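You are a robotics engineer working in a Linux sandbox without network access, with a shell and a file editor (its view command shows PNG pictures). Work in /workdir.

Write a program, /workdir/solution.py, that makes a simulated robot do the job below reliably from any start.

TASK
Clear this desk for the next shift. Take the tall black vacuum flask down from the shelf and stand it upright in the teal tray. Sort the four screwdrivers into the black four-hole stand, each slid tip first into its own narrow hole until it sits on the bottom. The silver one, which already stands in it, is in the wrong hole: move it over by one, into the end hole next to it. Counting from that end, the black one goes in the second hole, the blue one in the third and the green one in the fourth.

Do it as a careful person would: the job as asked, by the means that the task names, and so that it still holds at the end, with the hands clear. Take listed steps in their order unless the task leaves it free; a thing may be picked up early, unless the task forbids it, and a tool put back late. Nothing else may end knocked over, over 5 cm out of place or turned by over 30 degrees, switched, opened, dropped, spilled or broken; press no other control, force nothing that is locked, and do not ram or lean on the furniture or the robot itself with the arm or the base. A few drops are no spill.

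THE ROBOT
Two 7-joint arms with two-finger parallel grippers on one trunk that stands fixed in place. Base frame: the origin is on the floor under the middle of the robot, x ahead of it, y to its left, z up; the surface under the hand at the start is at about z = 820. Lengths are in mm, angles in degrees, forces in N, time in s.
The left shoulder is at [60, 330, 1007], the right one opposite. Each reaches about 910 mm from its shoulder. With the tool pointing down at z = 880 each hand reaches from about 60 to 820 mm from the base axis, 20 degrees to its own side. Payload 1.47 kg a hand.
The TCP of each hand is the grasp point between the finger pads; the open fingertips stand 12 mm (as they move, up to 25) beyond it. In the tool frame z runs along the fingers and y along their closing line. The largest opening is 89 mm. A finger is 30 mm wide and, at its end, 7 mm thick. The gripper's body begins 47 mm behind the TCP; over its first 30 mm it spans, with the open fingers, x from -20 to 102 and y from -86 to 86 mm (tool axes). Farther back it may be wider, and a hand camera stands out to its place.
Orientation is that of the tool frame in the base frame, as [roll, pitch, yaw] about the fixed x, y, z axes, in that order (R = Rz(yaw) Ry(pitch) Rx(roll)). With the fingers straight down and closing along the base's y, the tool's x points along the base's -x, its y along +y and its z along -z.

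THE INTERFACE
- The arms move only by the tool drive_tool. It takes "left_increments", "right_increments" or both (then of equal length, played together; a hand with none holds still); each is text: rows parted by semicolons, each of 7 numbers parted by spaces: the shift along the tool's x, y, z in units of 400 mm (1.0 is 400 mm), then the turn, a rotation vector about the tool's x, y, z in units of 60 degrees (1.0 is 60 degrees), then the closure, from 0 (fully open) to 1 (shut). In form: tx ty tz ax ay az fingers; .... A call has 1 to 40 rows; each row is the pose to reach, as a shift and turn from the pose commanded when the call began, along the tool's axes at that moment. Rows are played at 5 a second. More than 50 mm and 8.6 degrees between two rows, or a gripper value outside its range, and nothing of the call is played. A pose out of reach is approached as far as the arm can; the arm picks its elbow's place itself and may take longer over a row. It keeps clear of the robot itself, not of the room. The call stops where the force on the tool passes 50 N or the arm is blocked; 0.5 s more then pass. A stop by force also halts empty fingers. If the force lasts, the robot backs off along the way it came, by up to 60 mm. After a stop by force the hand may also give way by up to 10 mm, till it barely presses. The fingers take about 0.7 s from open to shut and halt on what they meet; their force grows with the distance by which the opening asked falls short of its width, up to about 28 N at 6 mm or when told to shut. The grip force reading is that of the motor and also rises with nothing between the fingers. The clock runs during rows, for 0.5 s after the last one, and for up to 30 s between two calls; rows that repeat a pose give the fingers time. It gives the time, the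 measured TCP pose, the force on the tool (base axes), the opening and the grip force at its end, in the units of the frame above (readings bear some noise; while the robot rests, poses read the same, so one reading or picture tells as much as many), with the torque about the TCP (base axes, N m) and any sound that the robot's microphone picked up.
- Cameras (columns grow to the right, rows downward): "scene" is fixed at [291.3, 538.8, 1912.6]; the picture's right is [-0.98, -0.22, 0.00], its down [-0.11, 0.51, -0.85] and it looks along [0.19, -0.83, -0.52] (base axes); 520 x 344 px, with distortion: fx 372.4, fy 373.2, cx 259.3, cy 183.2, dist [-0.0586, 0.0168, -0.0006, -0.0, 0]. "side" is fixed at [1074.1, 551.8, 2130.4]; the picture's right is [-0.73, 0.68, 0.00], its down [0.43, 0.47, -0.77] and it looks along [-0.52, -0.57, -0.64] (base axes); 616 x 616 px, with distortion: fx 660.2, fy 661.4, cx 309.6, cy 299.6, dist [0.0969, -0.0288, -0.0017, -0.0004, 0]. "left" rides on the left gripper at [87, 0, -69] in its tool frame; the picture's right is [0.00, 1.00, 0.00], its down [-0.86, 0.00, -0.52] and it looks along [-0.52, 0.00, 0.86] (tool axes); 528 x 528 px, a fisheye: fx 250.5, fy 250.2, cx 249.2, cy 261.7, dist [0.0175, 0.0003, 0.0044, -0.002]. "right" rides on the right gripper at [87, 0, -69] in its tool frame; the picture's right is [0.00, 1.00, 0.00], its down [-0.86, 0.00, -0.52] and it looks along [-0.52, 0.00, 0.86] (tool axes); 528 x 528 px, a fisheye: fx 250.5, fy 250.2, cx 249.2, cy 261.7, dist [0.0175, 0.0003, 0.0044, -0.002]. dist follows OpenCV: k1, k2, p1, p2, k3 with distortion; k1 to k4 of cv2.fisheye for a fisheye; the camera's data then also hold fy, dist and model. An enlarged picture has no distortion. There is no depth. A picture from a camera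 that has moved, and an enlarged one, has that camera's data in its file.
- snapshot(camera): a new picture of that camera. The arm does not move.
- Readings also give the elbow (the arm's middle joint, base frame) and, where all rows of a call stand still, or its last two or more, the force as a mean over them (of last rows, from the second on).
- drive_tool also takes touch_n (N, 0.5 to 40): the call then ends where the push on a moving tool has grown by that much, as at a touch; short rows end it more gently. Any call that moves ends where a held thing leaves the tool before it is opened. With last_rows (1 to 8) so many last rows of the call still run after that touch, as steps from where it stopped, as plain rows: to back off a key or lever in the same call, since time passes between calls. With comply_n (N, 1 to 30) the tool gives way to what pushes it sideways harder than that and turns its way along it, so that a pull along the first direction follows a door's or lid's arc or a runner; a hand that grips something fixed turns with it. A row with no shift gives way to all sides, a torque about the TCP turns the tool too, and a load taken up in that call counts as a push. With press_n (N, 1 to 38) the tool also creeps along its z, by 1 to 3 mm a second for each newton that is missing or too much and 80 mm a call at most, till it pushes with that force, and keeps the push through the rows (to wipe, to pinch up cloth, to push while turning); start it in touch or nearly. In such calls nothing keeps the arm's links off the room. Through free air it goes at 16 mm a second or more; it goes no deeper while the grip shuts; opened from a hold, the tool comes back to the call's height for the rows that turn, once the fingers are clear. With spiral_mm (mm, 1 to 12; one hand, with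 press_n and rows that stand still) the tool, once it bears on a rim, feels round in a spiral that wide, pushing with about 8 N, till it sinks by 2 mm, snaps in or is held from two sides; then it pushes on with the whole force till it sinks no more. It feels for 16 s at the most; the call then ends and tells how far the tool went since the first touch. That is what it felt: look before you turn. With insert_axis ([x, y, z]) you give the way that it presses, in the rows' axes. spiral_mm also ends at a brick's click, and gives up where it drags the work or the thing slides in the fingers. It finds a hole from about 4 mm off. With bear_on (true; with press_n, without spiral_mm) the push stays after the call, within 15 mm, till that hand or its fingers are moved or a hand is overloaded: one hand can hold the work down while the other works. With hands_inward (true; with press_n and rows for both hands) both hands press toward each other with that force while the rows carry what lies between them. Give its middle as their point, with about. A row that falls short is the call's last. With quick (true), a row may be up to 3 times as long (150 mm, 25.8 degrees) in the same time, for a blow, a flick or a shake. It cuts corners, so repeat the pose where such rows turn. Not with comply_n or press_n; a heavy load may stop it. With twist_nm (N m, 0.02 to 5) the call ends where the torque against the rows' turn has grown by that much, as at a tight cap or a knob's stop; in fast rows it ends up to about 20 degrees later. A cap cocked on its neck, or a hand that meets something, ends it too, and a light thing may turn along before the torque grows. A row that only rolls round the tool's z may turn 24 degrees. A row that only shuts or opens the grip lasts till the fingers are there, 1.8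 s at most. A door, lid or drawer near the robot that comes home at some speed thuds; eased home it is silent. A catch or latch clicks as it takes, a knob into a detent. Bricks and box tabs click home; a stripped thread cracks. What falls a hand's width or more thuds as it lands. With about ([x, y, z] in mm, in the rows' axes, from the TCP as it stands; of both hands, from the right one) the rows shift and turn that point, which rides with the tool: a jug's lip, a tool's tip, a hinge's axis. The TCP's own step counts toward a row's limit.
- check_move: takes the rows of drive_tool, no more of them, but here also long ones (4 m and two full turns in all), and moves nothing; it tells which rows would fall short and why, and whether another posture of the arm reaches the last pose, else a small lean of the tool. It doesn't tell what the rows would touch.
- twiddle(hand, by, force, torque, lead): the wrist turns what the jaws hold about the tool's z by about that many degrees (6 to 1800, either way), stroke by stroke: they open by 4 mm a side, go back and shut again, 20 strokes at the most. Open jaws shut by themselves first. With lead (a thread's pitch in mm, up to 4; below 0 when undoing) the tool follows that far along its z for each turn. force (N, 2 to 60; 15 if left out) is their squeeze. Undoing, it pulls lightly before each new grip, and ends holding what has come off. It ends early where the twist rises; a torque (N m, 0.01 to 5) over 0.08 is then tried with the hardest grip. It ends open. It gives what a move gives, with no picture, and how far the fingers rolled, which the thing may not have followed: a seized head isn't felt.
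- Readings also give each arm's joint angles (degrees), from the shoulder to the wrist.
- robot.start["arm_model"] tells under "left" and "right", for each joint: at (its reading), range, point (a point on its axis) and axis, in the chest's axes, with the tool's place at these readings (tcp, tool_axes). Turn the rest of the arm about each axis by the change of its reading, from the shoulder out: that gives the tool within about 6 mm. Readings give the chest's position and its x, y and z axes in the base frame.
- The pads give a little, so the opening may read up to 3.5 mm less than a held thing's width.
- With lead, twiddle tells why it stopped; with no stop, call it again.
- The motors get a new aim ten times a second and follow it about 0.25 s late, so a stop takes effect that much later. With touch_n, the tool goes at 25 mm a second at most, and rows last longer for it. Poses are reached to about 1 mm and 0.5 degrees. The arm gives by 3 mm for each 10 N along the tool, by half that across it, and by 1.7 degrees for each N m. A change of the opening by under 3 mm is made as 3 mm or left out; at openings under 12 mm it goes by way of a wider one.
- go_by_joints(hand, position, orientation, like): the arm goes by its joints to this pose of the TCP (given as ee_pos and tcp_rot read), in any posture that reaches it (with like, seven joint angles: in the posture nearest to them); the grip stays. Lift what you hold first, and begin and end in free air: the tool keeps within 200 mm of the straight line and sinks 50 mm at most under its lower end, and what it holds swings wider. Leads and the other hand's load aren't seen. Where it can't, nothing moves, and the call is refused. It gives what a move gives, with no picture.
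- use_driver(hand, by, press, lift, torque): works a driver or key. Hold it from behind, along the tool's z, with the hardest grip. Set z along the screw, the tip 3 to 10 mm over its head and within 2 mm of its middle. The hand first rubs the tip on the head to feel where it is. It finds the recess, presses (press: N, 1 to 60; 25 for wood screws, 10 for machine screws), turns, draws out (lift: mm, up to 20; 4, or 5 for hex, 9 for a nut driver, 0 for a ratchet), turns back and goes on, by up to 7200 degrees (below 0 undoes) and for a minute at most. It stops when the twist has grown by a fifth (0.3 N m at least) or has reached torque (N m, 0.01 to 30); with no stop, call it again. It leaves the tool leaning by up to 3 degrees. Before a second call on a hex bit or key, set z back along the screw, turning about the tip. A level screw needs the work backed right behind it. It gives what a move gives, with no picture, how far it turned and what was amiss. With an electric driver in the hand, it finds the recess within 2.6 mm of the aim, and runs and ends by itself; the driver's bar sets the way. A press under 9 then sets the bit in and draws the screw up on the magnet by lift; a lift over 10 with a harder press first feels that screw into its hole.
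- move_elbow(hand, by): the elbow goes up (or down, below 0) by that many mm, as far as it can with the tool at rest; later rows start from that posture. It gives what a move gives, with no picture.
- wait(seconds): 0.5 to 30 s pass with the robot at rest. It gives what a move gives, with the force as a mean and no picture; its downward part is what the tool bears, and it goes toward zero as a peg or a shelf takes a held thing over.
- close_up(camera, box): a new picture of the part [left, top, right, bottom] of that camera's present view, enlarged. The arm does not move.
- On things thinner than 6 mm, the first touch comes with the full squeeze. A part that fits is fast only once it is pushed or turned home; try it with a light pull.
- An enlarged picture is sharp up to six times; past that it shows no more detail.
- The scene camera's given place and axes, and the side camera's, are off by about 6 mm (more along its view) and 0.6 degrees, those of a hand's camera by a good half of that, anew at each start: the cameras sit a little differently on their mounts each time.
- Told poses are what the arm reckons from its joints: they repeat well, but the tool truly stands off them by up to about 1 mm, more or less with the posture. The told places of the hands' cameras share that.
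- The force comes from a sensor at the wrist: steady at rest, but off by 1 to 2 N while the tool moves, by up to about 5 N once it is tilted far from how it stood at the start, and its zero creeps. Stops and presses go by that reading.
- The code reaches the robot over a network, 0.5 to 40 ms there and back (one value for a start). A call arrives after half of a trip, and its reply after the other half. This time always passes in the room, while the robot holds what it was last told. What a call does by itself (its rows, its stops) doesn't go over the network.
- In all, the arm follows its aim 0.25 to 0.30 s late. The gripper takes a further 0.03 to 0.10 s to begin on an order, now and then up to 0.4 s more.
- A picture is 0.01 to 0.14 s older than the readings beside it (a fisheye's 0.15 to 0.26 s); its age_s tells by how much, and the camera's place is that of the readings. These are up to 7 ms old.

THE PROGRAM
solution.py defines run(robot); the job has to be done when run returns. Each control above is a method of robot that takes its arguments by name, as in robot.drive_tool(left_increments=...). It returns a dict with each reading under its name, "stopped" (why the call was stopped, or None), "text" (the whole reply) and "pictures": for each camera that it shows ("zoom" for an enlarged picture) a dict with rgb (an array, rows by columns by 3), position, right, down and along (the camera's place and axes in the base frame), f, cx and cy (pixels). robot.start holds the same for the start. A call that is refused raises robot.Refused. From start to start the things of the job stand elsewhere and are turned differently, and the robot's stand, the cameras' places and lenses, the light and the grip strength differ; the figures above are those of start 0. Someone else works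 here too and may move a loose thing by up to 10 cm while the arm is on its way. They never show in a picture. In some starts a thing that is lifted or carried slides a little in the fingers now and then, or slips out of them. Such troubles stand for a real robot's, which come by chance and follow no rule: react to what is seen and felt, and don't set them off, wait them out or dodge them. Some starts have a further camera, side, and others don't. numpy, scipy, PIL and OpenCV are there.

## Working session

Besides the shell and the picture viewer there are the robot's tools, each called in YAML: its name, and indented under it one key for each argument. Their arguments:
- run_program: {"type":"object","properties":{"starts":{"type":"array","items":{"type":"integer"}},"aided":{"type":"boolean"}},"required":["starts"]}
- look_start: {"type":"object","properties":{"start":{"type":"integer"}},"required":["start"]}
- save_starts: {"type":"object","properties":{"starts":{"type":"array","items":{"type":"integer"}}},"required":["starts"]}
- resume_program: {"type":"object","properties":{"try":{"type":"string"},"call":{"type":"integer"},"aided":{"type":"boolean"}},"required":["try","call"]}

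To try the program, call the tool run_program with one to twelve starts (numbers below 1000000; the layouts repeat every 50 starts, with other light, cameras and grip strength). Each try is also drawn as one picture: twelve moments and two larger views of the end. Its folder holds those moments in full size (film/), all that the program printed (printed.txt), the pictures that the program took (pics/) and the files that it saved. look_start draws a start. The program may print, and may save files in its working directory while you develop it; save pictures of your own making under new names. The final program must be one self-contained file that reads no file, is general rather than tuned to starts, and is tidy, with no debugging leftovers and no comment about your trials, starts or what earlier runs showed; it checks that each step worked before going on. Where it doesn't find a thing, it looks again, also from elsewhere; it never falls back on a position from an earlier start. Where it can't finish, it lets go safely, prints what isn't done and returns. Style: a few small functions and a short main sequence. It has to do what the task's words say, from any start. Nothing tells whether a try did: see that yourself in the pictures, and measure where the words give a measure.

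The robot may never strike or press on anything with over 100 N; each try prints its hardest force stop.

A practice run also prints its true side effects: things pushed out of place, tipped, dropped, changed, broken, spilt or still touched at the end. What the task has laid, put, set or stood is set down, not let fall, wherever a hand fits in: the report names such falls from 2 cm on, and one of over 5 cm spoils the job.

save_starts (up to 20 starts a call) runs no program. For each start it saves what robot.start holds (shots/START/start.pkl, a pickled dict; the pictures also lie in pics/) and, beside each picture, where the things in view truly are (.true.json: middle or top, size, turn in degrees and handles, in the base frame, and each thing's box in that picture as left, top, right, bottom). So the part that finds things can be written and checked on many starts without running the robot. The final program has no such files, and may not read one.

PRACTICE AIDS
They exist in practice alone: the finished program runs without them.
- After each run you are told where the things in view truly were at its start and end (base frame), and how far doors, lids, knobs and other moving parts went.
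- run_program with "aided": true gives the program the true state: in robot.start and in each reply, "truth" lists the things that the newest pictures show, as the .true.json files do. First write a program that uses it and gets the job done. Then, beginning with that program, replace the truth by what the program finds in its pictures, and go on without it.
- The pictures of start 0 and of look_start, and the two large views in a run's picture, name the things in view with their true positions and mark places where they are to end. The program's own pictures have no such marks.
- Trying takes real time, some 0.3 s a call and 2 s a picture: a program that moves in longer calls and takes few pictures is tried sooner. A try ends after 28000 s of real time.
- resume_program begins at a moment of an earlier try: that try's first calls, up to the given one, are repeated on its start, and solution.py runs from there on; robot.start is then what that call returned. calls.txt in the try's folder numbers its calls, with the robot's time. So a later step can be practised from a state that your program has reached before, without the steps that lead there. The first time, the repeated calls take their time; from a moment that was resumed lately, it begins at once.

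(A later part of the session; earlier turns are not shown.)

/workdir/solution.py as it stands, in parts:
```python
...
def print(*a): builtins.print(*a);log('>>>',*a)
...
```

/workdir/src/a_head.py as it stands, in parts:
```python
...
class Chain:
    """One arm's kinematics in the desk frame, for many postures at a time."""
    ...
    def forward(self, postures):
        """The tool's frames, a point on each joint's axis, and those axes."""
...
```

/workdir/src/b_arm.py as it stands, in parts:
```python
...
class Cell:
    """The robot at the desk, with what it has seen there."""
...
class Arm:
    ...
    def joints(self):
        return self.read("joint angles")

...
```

View /workdir/v/m.png

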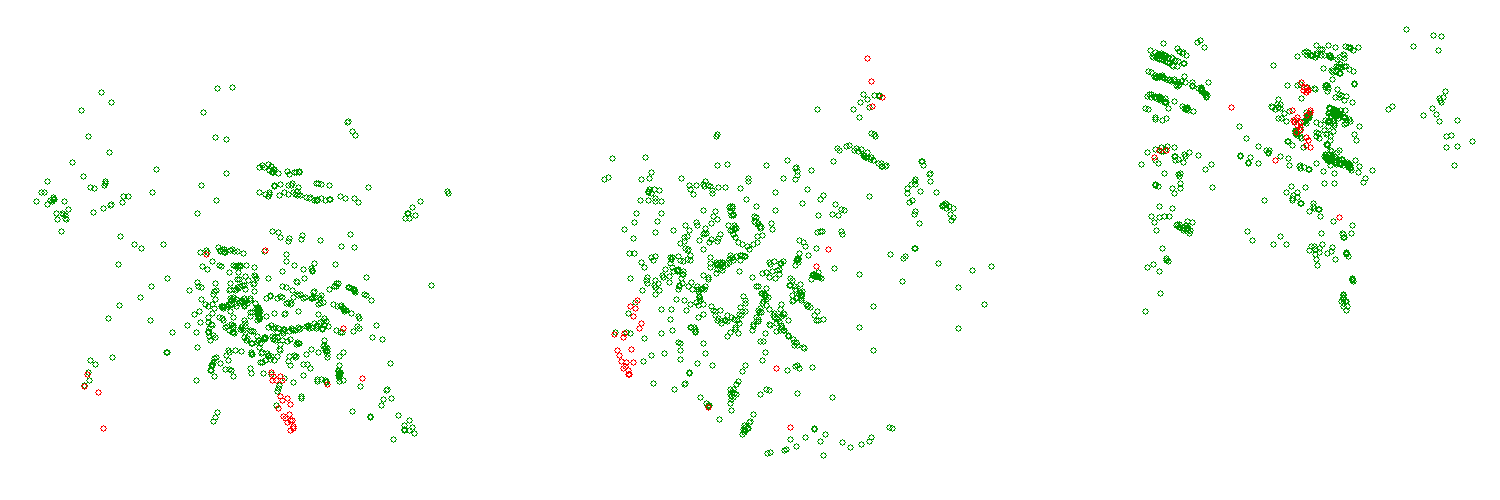

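```bash
cd /workdir; cat > src/x_probe.py <<'E'

def run(robot):
    cell=Cell(robot);a=cell.right;a.chain=Chain(robot.start,'right',np.eye(4));np.set_printoptions(precision=0,suppress=True)
    def go(q):
        q=np.array(q,float);T,P,_=a.chain.forward(q[None]);T=T[0]
        try:
            cell.reply=robot.go_by_joints(hand='right',position=T[:3,3].tolist(),orientation=Rotation.from_matrix(T[:3,:3]).as_euler('xyz',degrees=True).tolist(),like=q.tolist())
            d=np.abs(q-a.joints()).max()
            print(q.astype(int).tolist(),P[0,3].astype(int).tolist(),round(d),*([a.joints().astype(int).tolist()] if d>6 else []))
        except robot.Refused as e: print(q,e)
    def line(q,n):
        for p in np.linspace(a.joints(),q,n+1)[1:]: go(p)
    line([0,-30,-10,130,-26,25,28],4)
    line([-7,-60,-4,149,-26,25,28],2)
    line([17,-63,-16,145,-56,39,50],3)
    line([17,-50,-16,145,-56,39,50],1)
    line([17,-80,-16,145,-56,39,50],3)
    line([17,-63,-16,145,-26,39,50],2)
    line([17,-63,-16,145,-56,60,50],2)
    line([-10,-63,-16,145,-56,39,50],2)
    line([50,-63,-16,145,-56,39,50],3)
E
cat src/a_head.py src/c_eye.py src/d_find.py src/b_arm.py src/x_probe.py > solution.py
```

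```text
(no output)
```

run_program:
  starts: [11]
  aided: true

```text
start 11: the program ran to its end; ended at 26 s after 22 calls; force stops 0; side effects: none; picture: runs/020_start11/film.png
truly, at the start (base frame, mm): vacuum flask middle [798.0, -182.0, 1416.0], turned -80.0 degrees; job tray middle [740.0, 350.0, 836.0], turned -90.0 degrees; screwdriver middle [722.0, 157.0, 890.0], turned -90.0 degrees; desk stand hole one top [720.0, 185.0, 828.0], turned -90.0 degrees; screwdriver middle [648.0, 20.0, 826.0], turned -90.0 degrees; desk stand hole two top [720.0, 155.0, 828.0], turned -90.0 degrees; screwdriver middle [648.0, -30.0, 826.0], turned -90.0 degrees; desk stand hole three top [720.0, 125.0, 828.0], turned -90.0 degrees; screwdriver middle [648.0, -80.0, 826.0], turned -90.0 degrees; desk stand hole four top [720.0, 95.0, 828.0], turned -90.0 degrees; shelf power supply power switch middle [706.0, 226.0, 1335.0], turned to 12.0 degrees (shut -12.0, open 12.0); hot air wand cord middle [740.0, 310.0, 1198.0]; shelf power supply voltage dial middle [700.0, 213.0, 1374.0], turned to 120.0 degrees (shut 0.0, open 240.0); shelf power supply output button middle [707.0, 158.0, 1378.0], slid to -0.0 (shut 0.0, open 3.0)
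truly, at the end (base frame, mm): vacuum flask middle [798.0, -182.0, 1416.0], turned -80.0 degrees; job tray middle [740.0, 350.0, 836.0], turned -90.0 degrees; screwdriver middle [722.0, 157.0, 890.0], turned -90.0 degrees; desk stand hole one top [720.0, 185.0, 828.0], turned -90.0 degrees; screwdriver middle [648.0, 20.0, 826.0], turned -90.0 degrees; desk stand hole two top [720.0, 155.0, 828.0], turned -90.0 degrees; screwdriver middle [648.0, -30.0, 826.0], turned -90.0 degrees; desk stand hole three top [720.0, 125.0, 828.0], turned -90.0 degrees; screwdriver middle [648.0, -80.0, 826.0], turned -90.0 degrees; desk stand hole four top [720.0, 95.0, 828.0], turned -90.0 degrees; shelf power supply power switch middle [706.0, 226.0, 1335.0], turned to 12.0 degrees (shut -12.0, open 12.0); hot air wand cord middle [740.0, 310.0, 1198.0]; shelf power supply voltage dial middle [700.0, 213.0, 1374.0], turned to 120.0 degrees (shut 0.0, open 240.0); shelf power supply output button middle [707.0, 158.0, 1378.0], slid to -0.0 (shut 0.0, open 3.0)
truly, parts that move: shelf power supply power switch turns from -12 (shut) to 12 (open) degrees: 12 at the start, 12 to 12 on the way, 12 at the end; shelf power supply voltage dial turns from 0 (shut) to 240 (open) degrees: 120 at the start, 120 to 120 on the way, 120 at the end; shelf power supply output button slides from 0 (shut) to 3 (open) mm: -0 at the start, -0 to -0 on the way, -0 at the end; light bar wall switch turns from -12 (shut) to 12 (open) degrees: 12 at the start, 12 to 12 on the way, 12 at the end
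[45, -37, -23, 106, -21, 93, -106] [-24, -444, 1268] 0
[30, -35, -19, 114, -23, 70, -61] [-41, -409, 1275] 0
[15, -32, -14, 122, -24, 47, -16] [-47, -372, 1281] 1
[0, -30, -10, 130, -26, 25, 28] [-41, -339, 1286] 1
[-3, -44, -6, 139, -25, 25, 27] [-109, -324, 1251] 1
[-7, -60, -4, 149, -26, 25, 28] [-166, -305, 1198] 1
[0, -61, -7, 147, -35, 29, 35] [-171, -339, 1194] 0
[8, -62, -11, 146, -45, 34, 42] [-170, -376, 1189] 2
[17, -63, -16, 145, -56, 39, 50] [-163, -413, 1184] 1
[17, -50, -16, 145, -56, 39, 50] [-119, -399, 1233] 1
[16, -60, -15, 145, -55, 38, 49] [-155, -408, 1197] 2
[16, -70, -15, 145, -55, 38, 49] [-183, -417, 1154] 2
[17, -80, -16, 145, -56, 39, 50] [-203, -425, 1107] 1
[16, -71, -15, 145, -40, 38, 49] [-186, -418, 1148] 2
[17, -63, -16, 145, -26, 39, 50] [-163, -413, 1184] 1
[17, -63, -16, 145, -41, 49, 50] [-163, -414, 1184] 2
[17, -63, -16, 145, -56, 60, 50] [-163, -413, 1184] 2
[2, -62, -15, 145, -55, 48, 49] [-176, -354, 1186] 2
[-10, -63, -16, 145, -56, 39, 50] [-177, -302, 1184] 2
[9, -62, -15, 145, -55, 38, 49] [-172, -381, 1185] 2
[29, -62, -15, 145, -55, 38, 49] [-139, -459, 1185] 3
[50, -63, -16, 145, -56, 39, 50] [-81, -521, 1184] 3
```

```bash
cd /workdir && ./mk.sh && wc -l solution.py src/*.py && cat mk.sh && cat src/a_head.py
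```

```text
1064 solution.py
  1064 solution.py
   275 src/a_head.py
   237 src/b_arm.py
   152 src/c_eye.py
   108 src/d_find.py
   292 src/e_steps.py
   129 src/x_aided.py
    21 src/x_probe.py
   107 src/x_spy.py
    77 src/x_var.py
  2462 total
#!/bin/bash
cd /workdir/src; cat a_head.py c_eye.py d_find.py b_arm.py e_steps.py $1 > ../solution.py; cd ..; python -c "import solution"; wc -l solution.py
"""Clears the desk: the flask goes from the shelf into the tray, the screwdrivers into their stand.

All work is done in the desk frame (mm, degrees): the origin is on the floor under the desk's front
edge, level with the right end of the blue mat; x points to the wall, y to the left, z up.
"""
import contextlib
import itertools
import warnings
from collections import Counter, namedtuple

import cv2
import numpy as np
from scipy.spatial.transform import Rotation

warnings.filterwarnings("ignore", "Gimbal lock")
RNG = np.random.default_rng(0)
UP = np.array([0.0, 0.0, 1.0])

# The workplace. Furniture and equipment to keep clear of are boxes (low corner, high corner).
DESK_Z, MAT_Z, SHELF_Z, WALL_X = 820.0, 824.0, 1310.0, 260.0
MAT_MIDDLE, MAT_SIZE = np.array([169.0, 258.0, MAT_Z]), (300.0, 520.0)
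STATION_MIDDLE, STATION_SIZE = np.array([163.0, 174.0, 1375.0]), (100.0, 225.0)
FURNITURE = [
    ((0, -650, 700), (500, 2000, DESK_Z)),          # desk
    ((-450, -2500, 0), (500, -640, DESK_Z)),        # side desk
    ((-250, -2500, DESK_Z), (500, -670, 1000)),     # things on the side desk
    ((150, -650, 1278), (500, 2000, SHELF_Z)),      # shelf
    ((170, -2500, 1290), (500, -720, 1420)),        # side shelf
    ((WALL_X, -605, 0), (500, -105, 2500)),         # pillar
    ((238, -605, DESK_Z), (500, -105, 850)),        # skirting
    ((240, -190, DESK_Z), (500, -105, 1280)),       # post
    ((165, -200, 1130), (500, -150, 1280)),         # shelf bracket
    ((238, -600, 1010), (500, -490, 1125)),         # wall switch
    ((246, -180, 1365), (500, -150, 2500)),         # cable duct
    ((400, -2500, 0), (500, 2000, 2500)),           # wall
    ((80, -122, 1305), (500, 5, 1640)),             # power supply and the bags on it
    ((110, 5, 1190), (500, 2000, 1480)),            # rework station and its short cord
    ((122, 25, 1050), (145, 105, 1310)),            # its long cord
    ((-10, 290, DESK_Z), (500, 2000, 1290)),        # microscope
    ((-410, 200, 0), (-190, 800, 1080)),            # chair back
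    ((-430, 260, 1080), (-190, 800, 1420)),         # headrest
    ((-410, 190, 0), (0, 800, 760)),                # seat
]

# The things of the job.
FLASK_R, FLASK_H, BAR_AT, BAR_R, BAR_GRIP = 50.0, 212.0, 85.3, 7.4, 128.0
TRAY_SIZE, TRAY_FLOOR, TRAY_RIM = (200.0, 130.0), 828.0, 849.0
STAND_SIZE, STAND_TOP, HOLE_FLOOR, HOLE_PITCH = (50.0, 130.0), 895.0, 828.0, 30.0
DRIVER_LEN, DRIVER_R, DRIVER_GRIP = 124.0, 6.1, 103.0
DRIVER_ORDER = ("silver", "black", "blue", "green")
BOUNDS = {"flask": ((-50, -50, 0), (93, 50, FLASK_H)), "tray": ((-100, -65, 0), (100, 65, 25)),
          "stand": ((-25, -65, 0), (25, 65, 75)), **{name: ((-6, -6, 0), (6, 6, DRIVER_LEN)) for name in DRIVER_ORDER}}

# The robot.
FULL_OPENING, WIDE_OPENING, NARROW_OPENING = 88.8, 38.0, 29.0
CAMERA = np.array([87.0, 0.0, -69.0])
STILL = np.tile(np.eye(4), (4, 1, 1))
AMPLE, SCANT = 40.0, 8.0        # slack that is enough, and the least that will do

# Choices, the preferred first. A view is (point, bearing, slope, distance, the fingers' dip).
STAND_VIEW = (8, 47, 330, 44)
LOOKOUTS = [((110, -200, 860), 40, 55, 340, 35), ((110, -400, 830), 0, 65, 320, 45), ((130, 30, 860), 40, 50, 340, 35)]
RELAYS = [(100, -450, -15), (70, -430, -20), (130, -420, -15), (70, -500, -25)]
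SWINGS = (85, 75, 65, 50, 100, 0, 20, -20, -85)
TRIES = {"flask": 9, **dict.fromkeys(DRIVER_ORDER, 4)}


class Trouble(Exception):
    """A step did not work out."""


# ---------------------------------------------------------------- geometry

def turn(axis, degrees):
    return Rotation.from_euler(axis, degrees, degrees=True).as_matrix()


def pose(rotation, position):
    frame = np.eye(4)
    frame[:3, :3], frame[:3, 3] = rotation, position
    return frame


def flat(x, y, yaw, z=0.0):
    """The frame of something that stands level at (x, y, z), turned by yaw."""
    return pose(turn("z", yaw), (x, y, z))


def shifted(frame, offset):
    return pose(frame[:3, :3], frame[:3, 3] + offset)


def backed(frame, distance):
    """The tool pose drawn back along its own fingers."""
    return shifted(frame, -distance * frame[:3, 2])


def apply(frame, points):
    return np.asarray(points, float) @ frame[:3, :3].T + frame[:3, 3]


def heading(yaw, dip=0.0):
    """Tool axes with the fingers pointing along yaw and dipping by dip, the camera on top."""
    return turn("z", yaw) @ turn("y", dip) @ np.array([[0, 0, 1], [0, -1, 0], [1, 0, 0]], float)


def viewpoint(point, bearing, slope, distance, dip):
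    """The tool pose in which the hand's camera looks at the point along that bearing, down that slope."""
    axes = heading(bearing, dip)
    return pose(axes, point - distance * heading(bearing, slope)[:, 2] - axes @ CAMERA)


def yaw_of(frame):
    return np.degrees(np.arctan2(frame[1, 0], frame[0, 0]))


def unit(vectors):
    return vectors / np.linalg.norm(vectors, axis=-1, keepdims=True)


def grid(*axes):
    return np.array(list(itertools.product(*axes)), float)


def in_rows(poses, step=40.0, swing=7.0):
    """Straight lines through the poses, cut into rows of at most step mm and swing degrees."""
    rows = [poses[0]]
    for a, b in zip(poses, poses[1:]):
        twist = Rotation.from_matrix(a[:3, :3].T @ b[:3, :3]).as_rotvec()
        shift = b[:3, 3] - a[:3, 3]
        count = int(max(np.linalg.norm(shift) / step, np.degrees(np.linalg.norm(twist)) / swing)) + 1
        for part in np.arange(1, count + 1) / count:
            rotation = a[:3, :3] @ Rotation.from_rotvec(twist * part).as_matrix()
            rows.append(pose(rotation, a[:3, 3] + shift * part))
    return np.array(rows)


def climb(score, guesses, spread, rounds=10, count=120):
    """The parameters that score best: from the best guess on, by ever finer random tries."""
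    guesses = np.atleast_2d(np.asarray(guesses, float))
    scores = score(guesses)
    best, top = guesses[scores.argmax()], scores.max()
    for level in range(rounds):
        tries = best + RNG.normal(size=(count, len(best))) * np.multiply(spread, 0.7 ** level)
        scores = score(tries)
        if scores.max() > top:
            best, top = tries[scores.argmax()], scores.max()
    return best


# ---------------------------------------------------------------- keeping clear

def block(frame, low, high):
    """An obstacle: the box between two corners, given in that frame."""
    low, high = np.array(low, float), np.array(high, float)
    return frame @ pose(np.eye(3), (low + high) / 2), (high - low) / 2


def gaps(centres, radii, blocks):
    """The least distance between each set of balls (..., ball, 3) and the obstacles."""
    least = np.full(centres.shape[:-2], np.inf)
    for frame, half in blocks:
        beyond = np.abs((centres - frame[:3, 3]) @ frame[:3, :3]) - half
        outside = np.maximum(beyond, 0)
        distance = np.sqrt(np.einsum("...i,...i", outside, outside)) + np.minimum(beyond.max(-1), 0)
        least = np.minimum(least, (distance - radii).min(-1))
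    return least


def hand_balls(opening):
    """Balls (x, y, z, radius) in the tool frame that cover the gripper at this opening."""
    half, tip = opening / 2, fingertip(opening)
    balls = [(95, 0, -78, 24), (58, 0, -108, 14), (-32, 0, -88, 26), (-32, 0, -110, 26), (0, 0, -150, 46)]
    for side in (-1, 1):
        balls += [(x, side * (half + 3.5), tip - 4, 4) for x in (-11, 11)]
        balls += [(0, side * (half + 6), tip - 32, 16), (0, side * (42 + 0.4 * opening), -46 - 0.2 * opening, 12),
                  (0, side * 30, -60, 25), (0, side * 20, -105, 34)]
    return np.array(balls, float)


def fingertip(opening):
    """How far beyond the TCP the fingertips stand."""
    return np.sqrt(55.0 ** 2 - (opening / 2 - 8.9) ** 2) - 30.0


def placed(frames, balls):
    """The centres of balls that ride with each of the frames."""
    return np.einsum("...ij,bj->...bi", frames[..., :3, :3], balls[:, :3]) + frames[..., None, :3, 3]


class Chain:
    """One arm's kinematics in the desk frame, for many postures at a time."""

    def __init__(self, start, hand, to_desk):
        model = start["arm_model"][hand]
        chest = to_desk @ pose(np.array(start["chest axes"]).T, start["chest position"])
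        self.zero, (self.low, self.high) = np.array(model["at"]), np.array(model["range"]).T
        self.points = apply(chest, model["point"])
        self.axes = unit(np.array(model["axis"]) @ chest[:3, :3].T)
        self.tool = chest @ pose(np.array(model["tool_axes"]).T, model["tcp"])
        self.trunk = [block(chest, (-110, -440, -400), (170, 440, -260)),      # plate
                      block(chest, (-110, -55, -400), (20, 55, 800)),          # mast
                      block(chest, (-150, -90, 480), (110, 90, 800))]          # head

    def forward(self, postures):
        """The tool's frames, a point on each joint's axis, and those axes."""
        link = np.broadcast_to(np.eye(4), (len(postures), 4, 4))
        points, axes = [], []
        for point, axis, angle in zip(self.points, self.axes, np.radians(postures - self.zero).T):
            points.append(link[:, :3, :3] @ point + link[:, :3, 3])
            axes.append(link[:, :3, :3] @ axis)
            cross, joint = np.cross(np.eye(3), axis), np.tile(np.eye(4), (len(postures), 1, 1))
            joint[:, :3, :3] += np.sin(angle)[:, None, None] * cross + (1 - np.cos(angle))[:, None, None] * (cross @ cross)
            joint[:, :3, 3] = point - joint[:, :3, :3] @ point
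            link = link @ joint
        return link @ self.tool, np.stack(points, 1), np.stack(axes, 1)

    def solve(self, target, postures, steps):
        """Moves the postures to the pose by the least joint motion, as the robot does; gives the miss too."""
        for _ in range(steps):
            tools, points, axes = self.forward(postures)
            twist = Rotation.from_matrix(target[:3, :3] @ tools[:, :3, :3].transpose(0, 2, 1)).as_rotvec()
            error = np.hstack([target[:3, 3] - tools[:, :3, 3], 200 * twist])
            jacobian = np.concatenate([np.cross(axes, tools[:, None, :3, 3] - points), 200 * axes], 2)
            weights = np.linalg.solve(jacobian.transpose(0, 2, 1) @ jacobian + 50 * np.eye(6), error[..., None])
            change = np.degrees(jacobian @ weights)[..., 0]
            change /= np.maximum(1, np.abs(change).max(1, keepdims=True) / 25)
            postures = np.clip(postures + change, self.low, self.high)
        return postures, np.linalg.norm(error, axis=1)

    def link_balls(self, postures):
        """The tool's frames, and the centres and radii of balls that cover the links, shoulder first."""
        tools, points, axes = self.forward(postures)
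        shoulder, elbow, wrist = points[:, 1], points[:, 3], points[:, 4]
        bend = wrist + axes[:, 4] * np.sum((elbow - wrist) * axes[:, 4], 1, keepdims=True)
        balls = [(shoulder - 180 * UP, 65), (shoulder - 90 * UP, 65), (shoulder, 85),
                 ((shoulder + points[:, 2]) / 2, 70), (elbow, 95), (bend, 62),
                 ((2 * bend + wrist) / 3, 60), ((bend + 2 * wrist) / 3, 60),
                 (wrist + 35 * axes[:, 5], 50), (wrist - 35 * axes[:, 5], 50),
                 (tools[:, :3, 3] - 243 * tools[:, :3, 2], 48), (tools[:, :3, 3] - 195 * tools[:, :3, 2], 43)]
        return tools, np.stack([c for c, _ in balls], 1), np.array([r for _, r in balls], float)

    def slack(self, postures, blocks, hand, with_hand=False):
        """How much room (in mm or the like) each posture leaves to the obstacles, itself and its limits."""
        tools, centres, radii = self.link_balls(postures)
        centres, radii = np.concatenate([centres, placed(tools, hand)], 1), np.concatenate([radii, hand[:, 3]])
        moving = slice(3, None if with_hand else 12)
        room = gaps(centres[:, moving], radii[moving], blocks)
        trunk = gaps(centres[:, 3:], radii[3:], self.trunk) - 15
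        apart = np.linalg.norm(centres[:, :4, None] - centres[:, None, 8:], axis=-1) - radii[:4, None] - radii[8:]
        limits = np.minimum(postures - self.low, self.high - postures).min(1)
        stretch = postures[:, 3] - 25
        return np.min([room, trunk, apart.min((1, 2)), 2 * limits - 4, 2 * stretch], 0)

    def follow(self, postures, rows):
        """What becomes of the postures at each of the rows, and the slack left by the pace of the joints."""
        way, ease = [], np.full(len(postures), np.inf)
        for row in rows:
            reached, miss = self.solve(row, postures, 4)
            ease = np.minimum(ease, np.where(miss < 2, 100 - 3 * np.abs(reached - postures).max(1), -100))
            postures = reached
            way.append(reached)
        return np.concatenate(way), ease

    def trace(self, postures, rows, blocks, hand):
        """The least slack on the way when the rows are driven from each of the postures."""
        way, ease = self.follow(postures, rows)
        return np.minimum(ease, self.slack(way, blocks, hand).reshape(len(rows), -1).min(0))

    def postures_at(self, target, near):
        """Many postures that put the tool at the pose."""
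        seeds = np.vstack([near + RNG.normal(size=(30, 7)) * np.linspace(0, 50, 30)[:, None],
                           RNG.uniform(self.low, self.high, (150, 7))])
        postures, miss = self.solve(target, np.clip(seeds, self.low, self.high), 30)
        return postures[miss < 1]
```

```bash
cd /workdir && cat src/c_eye.py src/d_find.py
```

```text
# ---------------------------------------------------------------- seeing

Found = namedtuple("Found", "frame score")


class View:
    """A picture with its camera's place, and how strongly each of its pixels shows each tone."""

    def __init__(self, picture, to_desk):
        self.picture = picture
        axes = np.array([picture["right"], picture["down"], picture["along"]]).T
        self.frame = to_desk @ pose(axes, picture["position"])
        rgb = cv2.GaussianBlur(picture["rgb"].astype(np.float32), (0, 0), 0.6)
        red, green, blue = np.log(rgb + 20).transpose(2, 0, 1)
        cool, bluish = np.clip((green - red - 0.15) / 0.35, 0, 1), blue - green
        dark = -np.log(rgb.mean(2) + 20) / 1.5
        self.tones = {
            "dark": dark,
            "black": dark - np.clip((np.ptp([red, green, blue], axis=0) - 0.25) / 0.3, 0, 1),
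            "blue": cool * np.clip((bluish - 0.15) / 0.2, 0, 1),
            "teal": cool * np.clip((0.3 - np.abs(bluish)) / 0.15, 0, 1),
            "green": cool * np.clip((-bluish - 0.15) / 0.15, 0, 1),
            "yellow": np.clip((np.minimum(red, green) - blue - 0.4) / 0.4, 0, 1)}
        self.shown = np.ones(rgb.shape[:2], np.float32)
        if picture["model"] == "fisheye":
            rows, columns = np.indices(self.shown.shape)
            self.shown[np.hypot(columns - picture["cx"], rows - picture["cy"]) > 1.05 * picture["f"]] = 0

    def project(self, points):
        """The pixels (column, row) of points."""
        local = ((points - self.frame[:3, 3]) @ self.frame[:3, :3]).astype(np.float32)
        k, off_axis = self.picture["dist"], np.hypot(local[..., 0], local[..., 1]) + 1e-6
        angle = np.arctan2(off_axis, local[..., 2])
        if self.picture["model"] == "fisheye":
            radius = angle * np.polyval([k[3], k[2], k[1], k[0], 1], np.minimum(angle, 1.3) ** 2)
        else:
            slope = np.tan(np.minimum(angle, 1.4))
            radius = slope * np.polyval([k[4], k[1], k[0], 1], np.minimum(slope, 1) ** 2)
        scale = np.array([self.picture["f"], self.picture["fy"]])
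        return local[..., :2] * (radius / off_axis)[..., None] * scale + (self.picture["cx"], self.picture["cy"])

    def sample(self, tone, points):
        """The tone at the points (rows, points, 3), and whether the picture shows them."""
        pixels = self.project(points).astype(np.float32)
        return [cv2.remap(image, pixels, None, cv2.INTER_LINEAR) for image in (self.tones[tone], self.shown)]

    def hide(self, frame, low, high):
        """Ignores what lies behind a box, given in that frame."""
        corners = apply(frame, grid(*np.linspace(low, high, 5).T))
        cv2.fillConvexPoly(self.shown, cv2.convexHull(self.project(corners).round().astype(np.int32)), 0)

    def contrast(self, tone, outline, frames, reach, core=0.0):
        """For each frame of a thing, how much more of the tone there is just inside its outline than outside.

        A thin rod has to stand out on both sides. A part next to a core, a cylinder about the z axis, may have
        one side in shadow, and counts as undecided where it lies before or behind that core.
        """
        point, first, second, radius = outline[:, :3], outline[:, 3:6], outline[:, 6:9], outline[:, 9:]
        eye = np.einsum("nji,nj->ni", frames[:, :3, :3], self.frame[:3, 3] - frames[:, :3, 3])
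        distance = np.linalg.norm(point - eye[:, None], axis=2, keepdims=True)
        ray = (point - eye[:, None]) / distance
        on_first, on_second = (ray * first).sum(2, keepdims=True), (ray * second).sum(2, keepdims=True)
        out = unit(np.where(radius > 0, np.cross(first, ray), first * (abs(on_second) + 1e-6) + second * abs(on_first)))
        reach = np.maximum(reach, distance / self.picture["f"])
        inside = point + out * np.where(radius > 0, np.maximum(radius - reach, 0), -reach)
        (inner, inner_shown), (outer, outer_shown) = (
            self.sample(tone, points @ frames[:, :3, :3].transpose(0, 2, 1) + frames[:, None, :3, 3])
            for points in (inside, point + out * (radius + reach)))
        beside_core = np.abs(np.cross(ray, inside)[..., 2]) >= core * np.hypot(ray[..., 0], ray[..., 1])
        gain = np.where(beside_core, np.tanh(4 * (inner - outer)) * (inner_shown * outer_shown > 0.99), 0.27)
        other_side = gain[:, np.arange(len(outline)) ^ 1]
        if core:
            gain = (gain + np.maximum(gain, other_side)) / 2
        else:
            gain = np.where((0 < radius[:, 0]) & (radius[:, 0] <= DRIVER_R), np.minimum(gain, other_side), gain)
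        facing = (on_first * on_second <= 0)[..., 0]
        return (gain * facing).sum(1) / (facing.sum(1) + 1e-6)


# An outline is made of pairs of rows (point, first, second, radius). They stand for the two sides of a rod (its
# direction and radius), for an edge (the normals of its faces) or for a flat mark's border (its outward direction).

def rod(start, end, radii, count):
    points, radii = np.linspace(start, end, count), np.linspace(*np.broadcast_to(radii, 2), count)
    direction = unit(points[-1] - points[0])
    return np.array([[*p, *side * direction, 0, 0, 0, r] for p, r in zip(points, radii) for side in (-1, 1)])


def edge(start, end, first, second=(0, 0, 0), count=8):
    return np.array([[*point, *first, *second, 0] for point in np.linspace(start, end, count)])


def rim(height, radius, face, count=24):
    """The edge of a disc on the z axis that faces up (1) or down (-1)."""
    spokes = [turn("z", angle)[:, 0] for angle in np.arange(count) * 360 / count]
    return np.array([[*radius * spoke + height * UP, *spoke, *face * UP, 0] for spoke in spokes])


def border(middle, size, face=0, count=8):
    """The level rectangle around a flat mark (face 0), a box's top (1) or its bottom (-1)."""
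    sides, half = [], np.array([*size, 0]) / 2
    for out in ((1, 0, 0), (0, 1, 0), (-1, 0, 0), (0, -1, 0)):
        along = 0.8 * half * np.cross(UP, out)
        sides.append(edge(middle + half * out - along, middle + half * out + along, out, face * UP, count))
    return np.vstack(sides)


def box(size, height):
    uprights = [edge((x * size[0] / 2, y * size[1] / 2, 5), (x * size[0] / 2, y * size[1] / 2, height - 5),
                     (x, 0, 0), (0, y, 0), int(height // 15)) for x, y in grid((-1, 1), (-1, 1))]
    return np.vstack([border(0 * UP, size, -1), border(height * UP, size, 1), *uprights])


def nudges(changes, pivot=(0, 0, 0)):
    """The frames that shift by (x, y, z) and turn about the pivot by a rotation vector, given as rows of six."""
    frames = np.tile(np.eye(4), (len(changes), 1, 1))
    frames[:, :3, :3] = Rotation.from_rotvec(changes[:, 3:], degrees=True).as_matrix()
    frames[:, :3, 3] = changes[:, :3] + pivot - frames[:, :3, :3] @ pivot
    return frames


def places(xs, ys, z, yaws):
    """The frames of something that stands level at height z, at all of these places."""
    return nudges(grid(xs, ys, [z], [0], [0], yaws))


def match(views, looks, frames, reach):
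    """How well a thing's looks (weight, tone, outline[, core]) fit the views in each of the frames, up to 1."""
    return np.concatenate([sum(weight * view.contrast(tone, outline, frames[first:first + 500], reach, *core)
                               for view in views for weight, tone, outline, *core in looks)
                           for first in range(0, len(frames), 500)]) / len(views)


def fit(views, looks, guesses, spread, reaches, pivot=(0, 0, 0), rivals=1):
    """The frame in which the looks fit best: the best few guesses, refined at ever shorter reaches."""
    guesses, fits = np.reshape(guesses, (-1, 4, 4)), []
    guesses = guesses[np.argsort(-match(views, looks, guesses, reaches[0]))]
    while len(guesses) and len(fits) < rivals:
        frame = guesses[0]
        guesses = guesses[np.linalg.norm((guesses - frame)[:, :3] @ [*pivot, 1], axis=1) > 20]
        for reach in reaches:
            change = climb(lambda tries: match(views, looks, frame @ nudges(tries, pivot), reach),
                           np.zeros(6), np.multiply(spread, reach / reaches[0]), 7, 80)
            frame = frame @ nudges(change[None], pivot)[0]
        fits.append(Found(frame, match(views, looks, frame[None], 2.5 * reaches[-1])[0]))
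    return best_of(fits)


def best_of(fits):
    return max(fits, key=lambda found: found.score)


# ---------------------------------------------------------------- finding things
# The flask's frame is at its foot with x towards the handle; a screwdriver's is at its tip with z towards
# the cap; the stand's has y towards its first hole.

FINGERTIPS = np.vstack([part for side in (-1, 1) for part in (
    edge((14.5, 48 * side, 10.3), (14.5, 52 * side, 10.3), (1, 0, 0), UP, 4),
    edge((11, 45.6 * side, 11), (-11, 45.6 * side, 11), (0, -side, 0), UP),
    edge((-16, 45.6 * side, 8), (-16, 45.6 * side, -10), (0, -side, 0), (-1, 0, 0)),
    edge((14.5, 52.6 * side, 9), (14.5, 52.6 * side, 0), (0, side, 0), (1, 0, 0), 6))])
MAT = border(MAT_MIDDLE, MAT_SIZE, count=20)
STATION = np.vstack([edge(STATION_MIDDLE + out - 0.8 * along, STATION_MIDDLE + out + 0.8 * along, unit(out), count=4)
                     for half in [np.diag([0, STATION_SIZE[1], STATION_SIZE[0]])[1:] / 2]
                     for out, along in (*itertools.permutations(half), *itertools.permutations(-half))])
TRAY = box(TRAY_SIZE, TRAY_RIM - MAT_Z)
FLASK_BODY = np.vstack([rod((0, 0, 25), (0, 0, 165), (48.5, 49.5), 10), rod((0, 0, 178), (0, 0, 194), FLASK_R, 3),
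                        rim(FLASK_H, 40, 1), rim(2, 46, -1)])
FLASK_HANDLE = np.vstack([rod((BAR_AT, 0, 80), (BAR_AT, 0, 150), BAR_R, 8), rod((56, 0, 170), (70, 0, 168), BAR_R, 3),
                          rod((58, 0, 50), (72, 0, 56), BAR_R, 3)])
FLASK_LOOKS = [(0.5, "dark", FLASK_BODY), (0.5, "dark", FLASK_HANDLE, FLASK_R + 3)]
FLASK_BALLS = grid([0], [0], [FLASK_R + 10, FLASK_H / 2], [FLASK_R])
HOLES = np.array([(0, (1.5 - hole) * HOLE_PITCH, HOLE_FLOOR - DESK_Z) for hole in range(4)])
STAND = box(STAND_SIZE, STAND_TOP - DESK_Z)
MOUTHS = np.vstack([border(hole + (STAND_TOP - HOLE_FLOOR) * UP, (17, 17), count=3) for hole in HOLES])
HANDLE = rod((0, 0, 52), (0, 0, 109), DRIVER_R, 6)
CAP = np.vstack([rod((0, 0, 114), (0, 0, 121), DRIVER_R, 2), rim(DRIVER_LEN, 6, 1, 8)])
POINT = np.vstack([rod((0, 0, 41), (0, 0, 45), (3, 5), 2), rod((0, 0, 10), (0, 0, 34), 1.3, 3), rim(40, 2, -1, 4)])
MIDDLE = 82 * UP
LYING = backed(pose(turn("y", 90), DRIVER_R * UP), MIDDLE[2])
SHELF_PLACES = places(range(140, 225, 4), range(-620, -130, 4), SHELF_Z, [0])
DESK_PLACES = places(range(6, 240, 8), range(-560, 0, 8), DESK_Z, range(0, 180, 12))


def hide_gripper(view, tool, opening):
    half, tip = opening / 2, fingertip(opening)
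    view.hide(tool, (-20, -90, -66), (40, 90, -47))
    for side in (-1, 1):
        view.hide(tool, (-17, side * (half - 0.5), -30), (17, side * (half + 13), tip + 1))
        view.hide(tool, (-19, side * (half + 1), -60), (19, side * (half + 30), tip - 36))
        view.hide(tool, (-19, side * (half + 1), -70), (19, side * (half + 56), tip - 62))


def find_fingertips(view, tool):
    """The tool's frame, as its own camera sees it with the fingers wide open."""
    guesses = tool @ nudges(grid(*[np.arange(-10, 11, 2)] * 3, [0], [0], [0]))
    return fit([view], [(1, "dark", FINGERTIPS)], guesses, (1.5, 1.5, 1.5, 0, 0, 0), (1.5, 0.7, 0.3))


def find_desk(views):
    """The desk's frame, anywhere before the robot: by the blue mat, the tray on it and the yellow station above."""
    tray = border(MAT_MIDDLE - (40, 150, 0), TRAY_SIZE)
    guesses = places(range(200, 1150, 50), range(-950, 1000, 50), 0, range(-100, 101, 10)) @ flat(-170, -120, 0)
    return fit(views, [(0.4, "blue", MAT[::2]), (0.35, "teal", tray), (0.25, "yellow", STATION)],
               guesses, (30, 30, 0, 0, 0, 6), (50, 20, 8), (170, 120, 0))


def find_mat(views):
    """The desk's frame more exactly, from the mat's borders."""
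    return fit(views, [(1, "blue", MAT)], np.eye(4), (20, 20, 0, 0, 0, 3), (25, 10, 4, 1.5), (170, 120, 0))


def find_tray(view):
    guesses = places(range(40, 300, 20), range(-100, 300, 20), MAT_Z, range(-90, 90, 15))
    return fit([view], [(1, "teal", TRAY)], guesses, (10, 10, 0, 0, 0, 6), (12, 5, 1.5))


def find_stand(view, last):
    """The stand, the same way round as when it was last seen."""
    yaw = 0 if last is None else yaw_of(last)
    anywhere = places(range(20, 240, 10), range(-330, 120, 10), DESK_Z, yaw + np.arange(-84, 90, 12))
    return best_of(fit([view], [(0.5, "dark", STAND), (0.5, "dark", MOUTHS)], guesses, (5, 5, 0, 0, 0, 4), (6, 3, 0.8), rivals=3)
                   for guesses in (anywhere, last) if guesses is not None)


def find_flask(views, guesses, sizes=3):
    """The flask standing upright at one of the guessed places; its handle may point anywhere."""
    likely = guesses[np.argsort(-match(views, FLASK_LOOKS[:1], guesses, sizes))[:25]]
    frame = fit(views, FLASK_LOOKS, likely[:, None] @ places([0], [0], 0, range(0, 360, 3)),
                (2, 2, 0, 0, 0, 3), (3, 1.5, 0.8)).frame
    return Found(frame, match(views, [(1, "dark", FLASK_BODY)], frame[None], 3)[0])


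def find_lying(view, name, stand):
    """The screwdriver of that colour, lying on the desk somewhere off the stand."""
    view.hide(stand, (-27, -67, 0), (27, 67, 135))
    looks = [(0.5, name.replace("silver", "black"), HANDLE), (0.5, "dark", np.vstack([HANDLE, CAP]))]
    rough = fit([view], looks, DESK_PLACES @ LYING, (0, 4, 5, 6, 0, 0), (5, 2), MIDDLE, rivals=8).frame
    ends = [fit([view], looks + [(0.2, "dark", POINT)], rough @ flip, (0, 1, 4, 2, 0, 0), (2, 0.7), MIDDLE)
            for flip in nudges(grid([0], [0], [0], [0, 180], [0], [0]), MIDDLE)]
    return best_of(Found(frame, score * (colour_of(view, frame) == name)) for frame, score in ends)


def find_standing(view, stand, hole):
    """The screwdriver in that hole, which may lean a little or not be right down."""
    guesses = stand @ pose(np.eye(3), HOLES[hole]) @ nudges(grid([0], [0], range(0, 40, 5), (-2, 0, 2), (-2, 0, 2), [0]))
    return fit([view], [(1, "dark", CAP)], guesses, (0, 0, 2, 0.5, 0.5, 0), (3, 1))


def colour_of(view, driver):
    """Which screwdriver that is. All have a grey cap; the black one's handle is darker than that, the silver one's lighter."""
    axis = apply(driver, grid([0], [0], np.arange(80, 122, 2)))[None]
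    blue, green, dark = (view.sample(tone, axis)[0][0] for tone in ("blue", "green", "dark"))
    if (blue + green)[-3:].min() > 0.5:
        return None
    if max(blue.mean(), green.mean()) > 0.2:
        return "blue" if blue.mean() > green.mean() else "green"
    return "black" if np.quantile(dark[:-5], 0.75) > dark[-3:].mean() else "silver"
```

```bash
cd /workdir && cat src/b_arm.py
```

```text
# ---------------------------------------------------------------- the robot

class Cell:
    """The robot at the desk, with what it has seen there."""

    def __init__(self, robot):
        self.robot, self.reply = robot, robot.start
        self.to_desk = np.eye(4)
        self.arms = self.right, self.left = Arm(self, "right"), Arm(self, "left")
        self.things, self.holes, self.view = {}, [], None

    def place_desk(self, desk):
        """From now on everything is reckoned in that frame."""
        self.to_desk = np.linalg.inv(desk) @ self.to_desk
        for arm in self.arms:
            arm.chain = Chain(self.robot.start, arm.hand, self.to_desk)

    def obstacles(self, without=()):
        """The furniture, and the things where they were last seen."""
        return ([block(np.eye(4), *corners) for corners in FURNITURE]
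                + [block(frame, *BOUNDS[name]) for name, frame in self.things.items() if name not in without])

    def room(self, way, balls, without=()):
        """How near balls that ride along the way come to any obstacle."""
        return gaps(placed(in_rows(way), balls), balls[:, 3], self.obstacles(without)).min()


class Arm:
    """One arm with its gripper and camera. It works while the other one rests where it began."""

    def __init__(self, cell, hand):
        self.cell, self.hand, self.chain = cell, hand, None
        self.home, self.opening = self.joints(), FULL_OPENING
        self.trail = []                                 # the way it has come with what it holds
        self.camera_error = Found(np.zeros(3), 0.5)
        self.view_of(cell.robot.start["pictures"][hand])

    def read(self, name):
        return np.array(self.cell.reply[f"{self.hand}_{name}"])

    def joints(self):
        return self.read("joint angles")

    def width(self):
        return float(self.read("grip_width"))

    def tool(self):
        rotation = Rotation.from_euler("xyz", self.read("tcp_rot"), degrees=True).as_matrix()
        return self.cell.to_desk @ pose(rotation, self.read("ee_pos"))

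    def fellow(self):
        return self.cell.left if self is self.cell.right else self.cell.right

    def obstacles(self, without=()):
        tools, centres, radii = self.fellow().chain.link_balls(self.fellow().home[None])
        return [*self.cell.obstacles(without), block(tools[0], (-55, -86, -150), (120, 86, 25)),
                *(block(np.eye(4), centre - radius, centre + radius) for centre, radius in zip(centres[0], radii))]

    # Looking

    def view_of(self, picture):
        """The view from the hand's camera; wide open fingertips show how far it sits from its told place."""
        view, tool = View(picture, self.cell.to_desk), self.tool()
        if self.width() > FULL_OPENING - 1:
            seen = find_fingertips(view, tool)
            if seen.score > self.camera_error.score:
                self.camera_error = Found((tool - seen.frame)[:3, 3] @ tool[:3, :3], seen.score)
        view.frame = shifted(view.frame, tool[:3, :3] @ self.camera_error.frame)
        hide_gripper(view, tool, self.width())
        return view

    def look(self):
        return self.view_of(self.cell.robot.snapshot(camera=self.hand)["pictures"][self.hand])

    def look_at(self, point, bearing, slope, distance, dip):
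        """A view of the point from about that bearing, slope and distance."""
        changes = sorted(grid((0, 15, -15, 30, -30, 45), (0, 10, 20), (0, -50, 50)), key=lambda c: np.abs(c) @ (1, 2, 0.3))
        ways = ([viewpoint(point, bearing + swing, slope + steeper, distance + farther, dip + steeper)]
                for swing, steeper, farther in changes)
        way = self.choose((way for way in ways if self.cell.room(way, hand_balls(self.width())) > 30), lambda way: way)
        if way is None:
            raise Trouble(f"the {self.hand} hand has no place to look from")
        self.travel(way)
        return self.look()

    # Moving in straight lines

    def play(self, steps, **options):
        """One call of rows, given as poses in the present tool frame; tells why it was stopped, if it was."""
        turns = Rotation.from_matrix(steps[:, :3, :3]).as_rotvec(degrees=True)
        rows = np.column_stack([steps[:, :3, 3] / 400, turns / 60, np.full(len(steps), 1 - self.opening / FULL_OPENING)])
        options[f"{self.hand}_increments"] = "; ".join(" ".join(f"{value:.5f}" for value in row) for row in rows)
        self.cell.reply = self.cell.robot.drive_tool(**options)
        if self.trail and self.width() < 5:
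            self.trail = []
            raise Trouble(f"the {self.hand} hand lost what it held")
        return self.cell.reply["stopped"]

    def drive(self, *poses, step=35.0, **options):
        """Moves the tool through the poses; tells why it was stopped, if it was."""
        rows = in_rows([self.tool(), *poses, poses[-1]], step)[1:]
        for part in np.split(rows, range(40, len(rows), 40)):
            stopped = self.play(np.linalg.inv(self.tool()) @ part, **options)
            if self.trail:
                self.trail += list(part[:np.abs(part - self.tool()).sum((1, 2)).argmin() + 1])
            if stopped:
                return stopped
        return None

    def move(self, *poses, step=35.0):
        """As drive, through what should be free air."""
        _, centres, radii = self.chain.link_balls(self.chain.follow(self.joints()[None], in_rows([self.tool(), *poses]))[0])
        if gaps(centres[:, 3:], radii[3:], self.obstacles(self.cell.things)).min() < -8:
            raise Trouble(f"the {self.hand} arm has no room for its next move")
        stopped = self.drive(*poses, step=step)
        if stopped or np.linalg.norm((self.tool() - poses[-1])[:3, 3]) > 8:
            raise Trouble(f"the {self.hand} arm fell short of its aim: {stopped or 'out of reach'}")

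    def height_over(self, aim):
        return (self.tool() - aim)[2, 3]

    # Gripping

    def grip(self, opening):
        self.opening = opening
        self.play(STILL)

    def seize(self, thickness):
        """Shuts the fingers on something that thick."""
        self.grip(0)
        if abs(self.width() - thickness) > 4:
            raise Trouble(f"the {self.hand} hand shut to {self.width():.0f} mm, not to {thickness:.0f}")
        self.trail = [self.tool()]

    def release(self):
        """Opens and draws back; from a handle, a little lower and level, so as not to hook it."""
        at_handle, self.trail = self.width() > BAR_R + DRIVER_R + 0.8, []
        self.grip(NARROW_OPENING)
        here, back = self.tool(), -self.tool()[:3, 2]
        if at_handle and abs(back[2]) < 0.35:
            here, back = shifted(here, -14 * UP), unit(back * (1, 1, 0))
        self.move(here, shifted(here, 75 * back), step=12)

    def let_go(self):
        """Takes what the hand holds back the way it came, sets it down there and lets go."""
        if self.trail:
            way_back = [tool for tool in self.trail[::-1] if np.linalg.norm((tool - self.trail[0])[:3, 3]) > 20]
            way_down = [shifted(self.trail[0], height * UP) for height in (20, -10)]
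            self.drive(*way_back, way_down[0])
            self.drive(way_down[1], step=4, touch_n=4)
        if self.opening == 0:
            self.release()

    # Planning

    def rate(self, way, blocks):
        """The postures from which the way can be driven, best first, and the slack that each leaves."""
        now = self.joints()
        postures = self.chain.postures_at(way[0], now)
        if not len(postures) or len(way) > 1 and not len(self.chain.postures_at(way[-2], now)):
            return postures[:0], np.zeros(0)
        slack = self.chain.trace(postures, in_rows(way), blocks, hand_balls(self.width()))
        slack = np.where(np.abs(postures[:, None] - postures).max(2) < 10, slack, np.inf).min(1)
        order = np.argsort(0.04 * np.linalg.norm(postures - now, axis=1) - np.minimum(slack, AMPLE))
        return postures[order], slack[order]

    def choose(self, options, way_of, without=()):
        """The first option whose way leaves ample slack, else the best; None if none can be driven."""
        blocks, best, top = self.obstacles(without), None, SCANT
        for option in options:
            slack = self.rate(way_of(option), blocks)[1].max(initial=0)
            if slack > top:
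                best, top = option, slack
            if top >= AMPLE - 15:
                break
        return best

    def route(self, goal):
        """Postures that lead clear of everything from the present one to the goal, or None."""
        now, blocks, balls = self.joints(), self.obstacles(), hand_balls(self.width())
        ends = self.chain.slack(np.array([now, goal]), blocks, balls, True)

        def shortfall(vias, count, margin):
            knots = np.concatenate([np.tile(now, (len(vias), 1)), vias, np.tile(goal, (len(vias), 1))], 1)
            blend = np.maximum(1 - np.abs(np.linspace(0, 3, count)[:, None] - np.arange(4)), 0)
            way = blend @ knots.reshape(-1, 4, 7)
            slack = self.chain.slack(way.reshape(-1, 7), blocks, balls, True).reshape(len(vias), -1)
            from_ends = np.stack([np.abs(way - end).max(2) for end in (now, goal)], 2)
            return np.maximum(np.minimum(margin, (ends - 4 + from_ends).min(2)) - slack, 0), way

        def score(vias):
            lack, way = shortfall(vias, 28, AMPLE)
            return -(lack ** 2).mean(1) - 0.05 * np.linalg.norm(np.diff(way, axis=1), axis=2).sum(1)

        straight = np.concatenate([(2 * now + goal) / 3, (now + 2 * goal) / 3])
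        if not shortfall(straight[None], 100, AMPLE - 10)[0].any():
            return [goal]
        for spread in (25, 50, 70):
            guesses = straight + np.tile(RNG.normal(size=(200, 7)), 2) * spread * RNG.uniform(size=(200, 1))
            vias = climb(score, guesses, spread * 0.6, rounds=9, count=60)
            if not shortfall(vias[None], 150, AMPLE - 20)[0].any():
                return [vias[:7], vias[7:], goal]
        return None

    def hop_to(self, goal):
        """Goes by the joints to the posture, in hops too short to stray from a clear route; False if there is none."""
        knots = self.route(goal)
        for a, b in zip([self.joints()] + (knots or []), knots or []):
            for posture in np.linspace(a, b, int(np.abs(b - a).max() / 35) + 2)[1:]:
                tool = np.linalg.inv(self.cell.to_desk) @ self.chain.forward(posture[None])[0][0]
                angles = Rotation.from_matrix(tool[:3, :3]).as_euler("xyz", degrees=True)
                try:
                    self.cell.reply = self.cell.robot.go_by_joints(
                        hand=self.hand, position=tool[:3, 3].tolist(), orientation=angles.tolist(), like=posture.tolist())
                except self.cell.robot.Refused:
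                    return False
                if self.cell.reply["stopped"]:
                    raise Trouble(f"the {self.hand} arm was stopped on its way: {self.cell.reply['stopped']}")
        return bool(knots)

    def rest(self):
        if np.abs(self.joints() - self.home).max() > 15 and not any(self.hop_to(self.home) for _ in range(3)):
            raise Trouble(f"the {self.hand} arm found no route out of the way")

    def travel(self, way, without=()):
        """Goes to the way's first pose, in a posture from which the rest of it can be driven."""
        self.fellow().rest()
        blocks, balls = self.obstacles(without), hand_balls(self.width())
        postures, slack = self.rate(way, blocks)
        postures = postures[slack > 0]
        for _ in range(6):
            if len(postures) and self.hop_to(postures[0]) and self.chain.trace(self.joints()[None], in_rows(way), blocks, balls) > 0:
                return self.move(way[0])
            postures = postures[np.abs(postures - postures[:1]).max(1) > 25]
        raise Trouble(f"the {self.hand} arm found no clear route")
```

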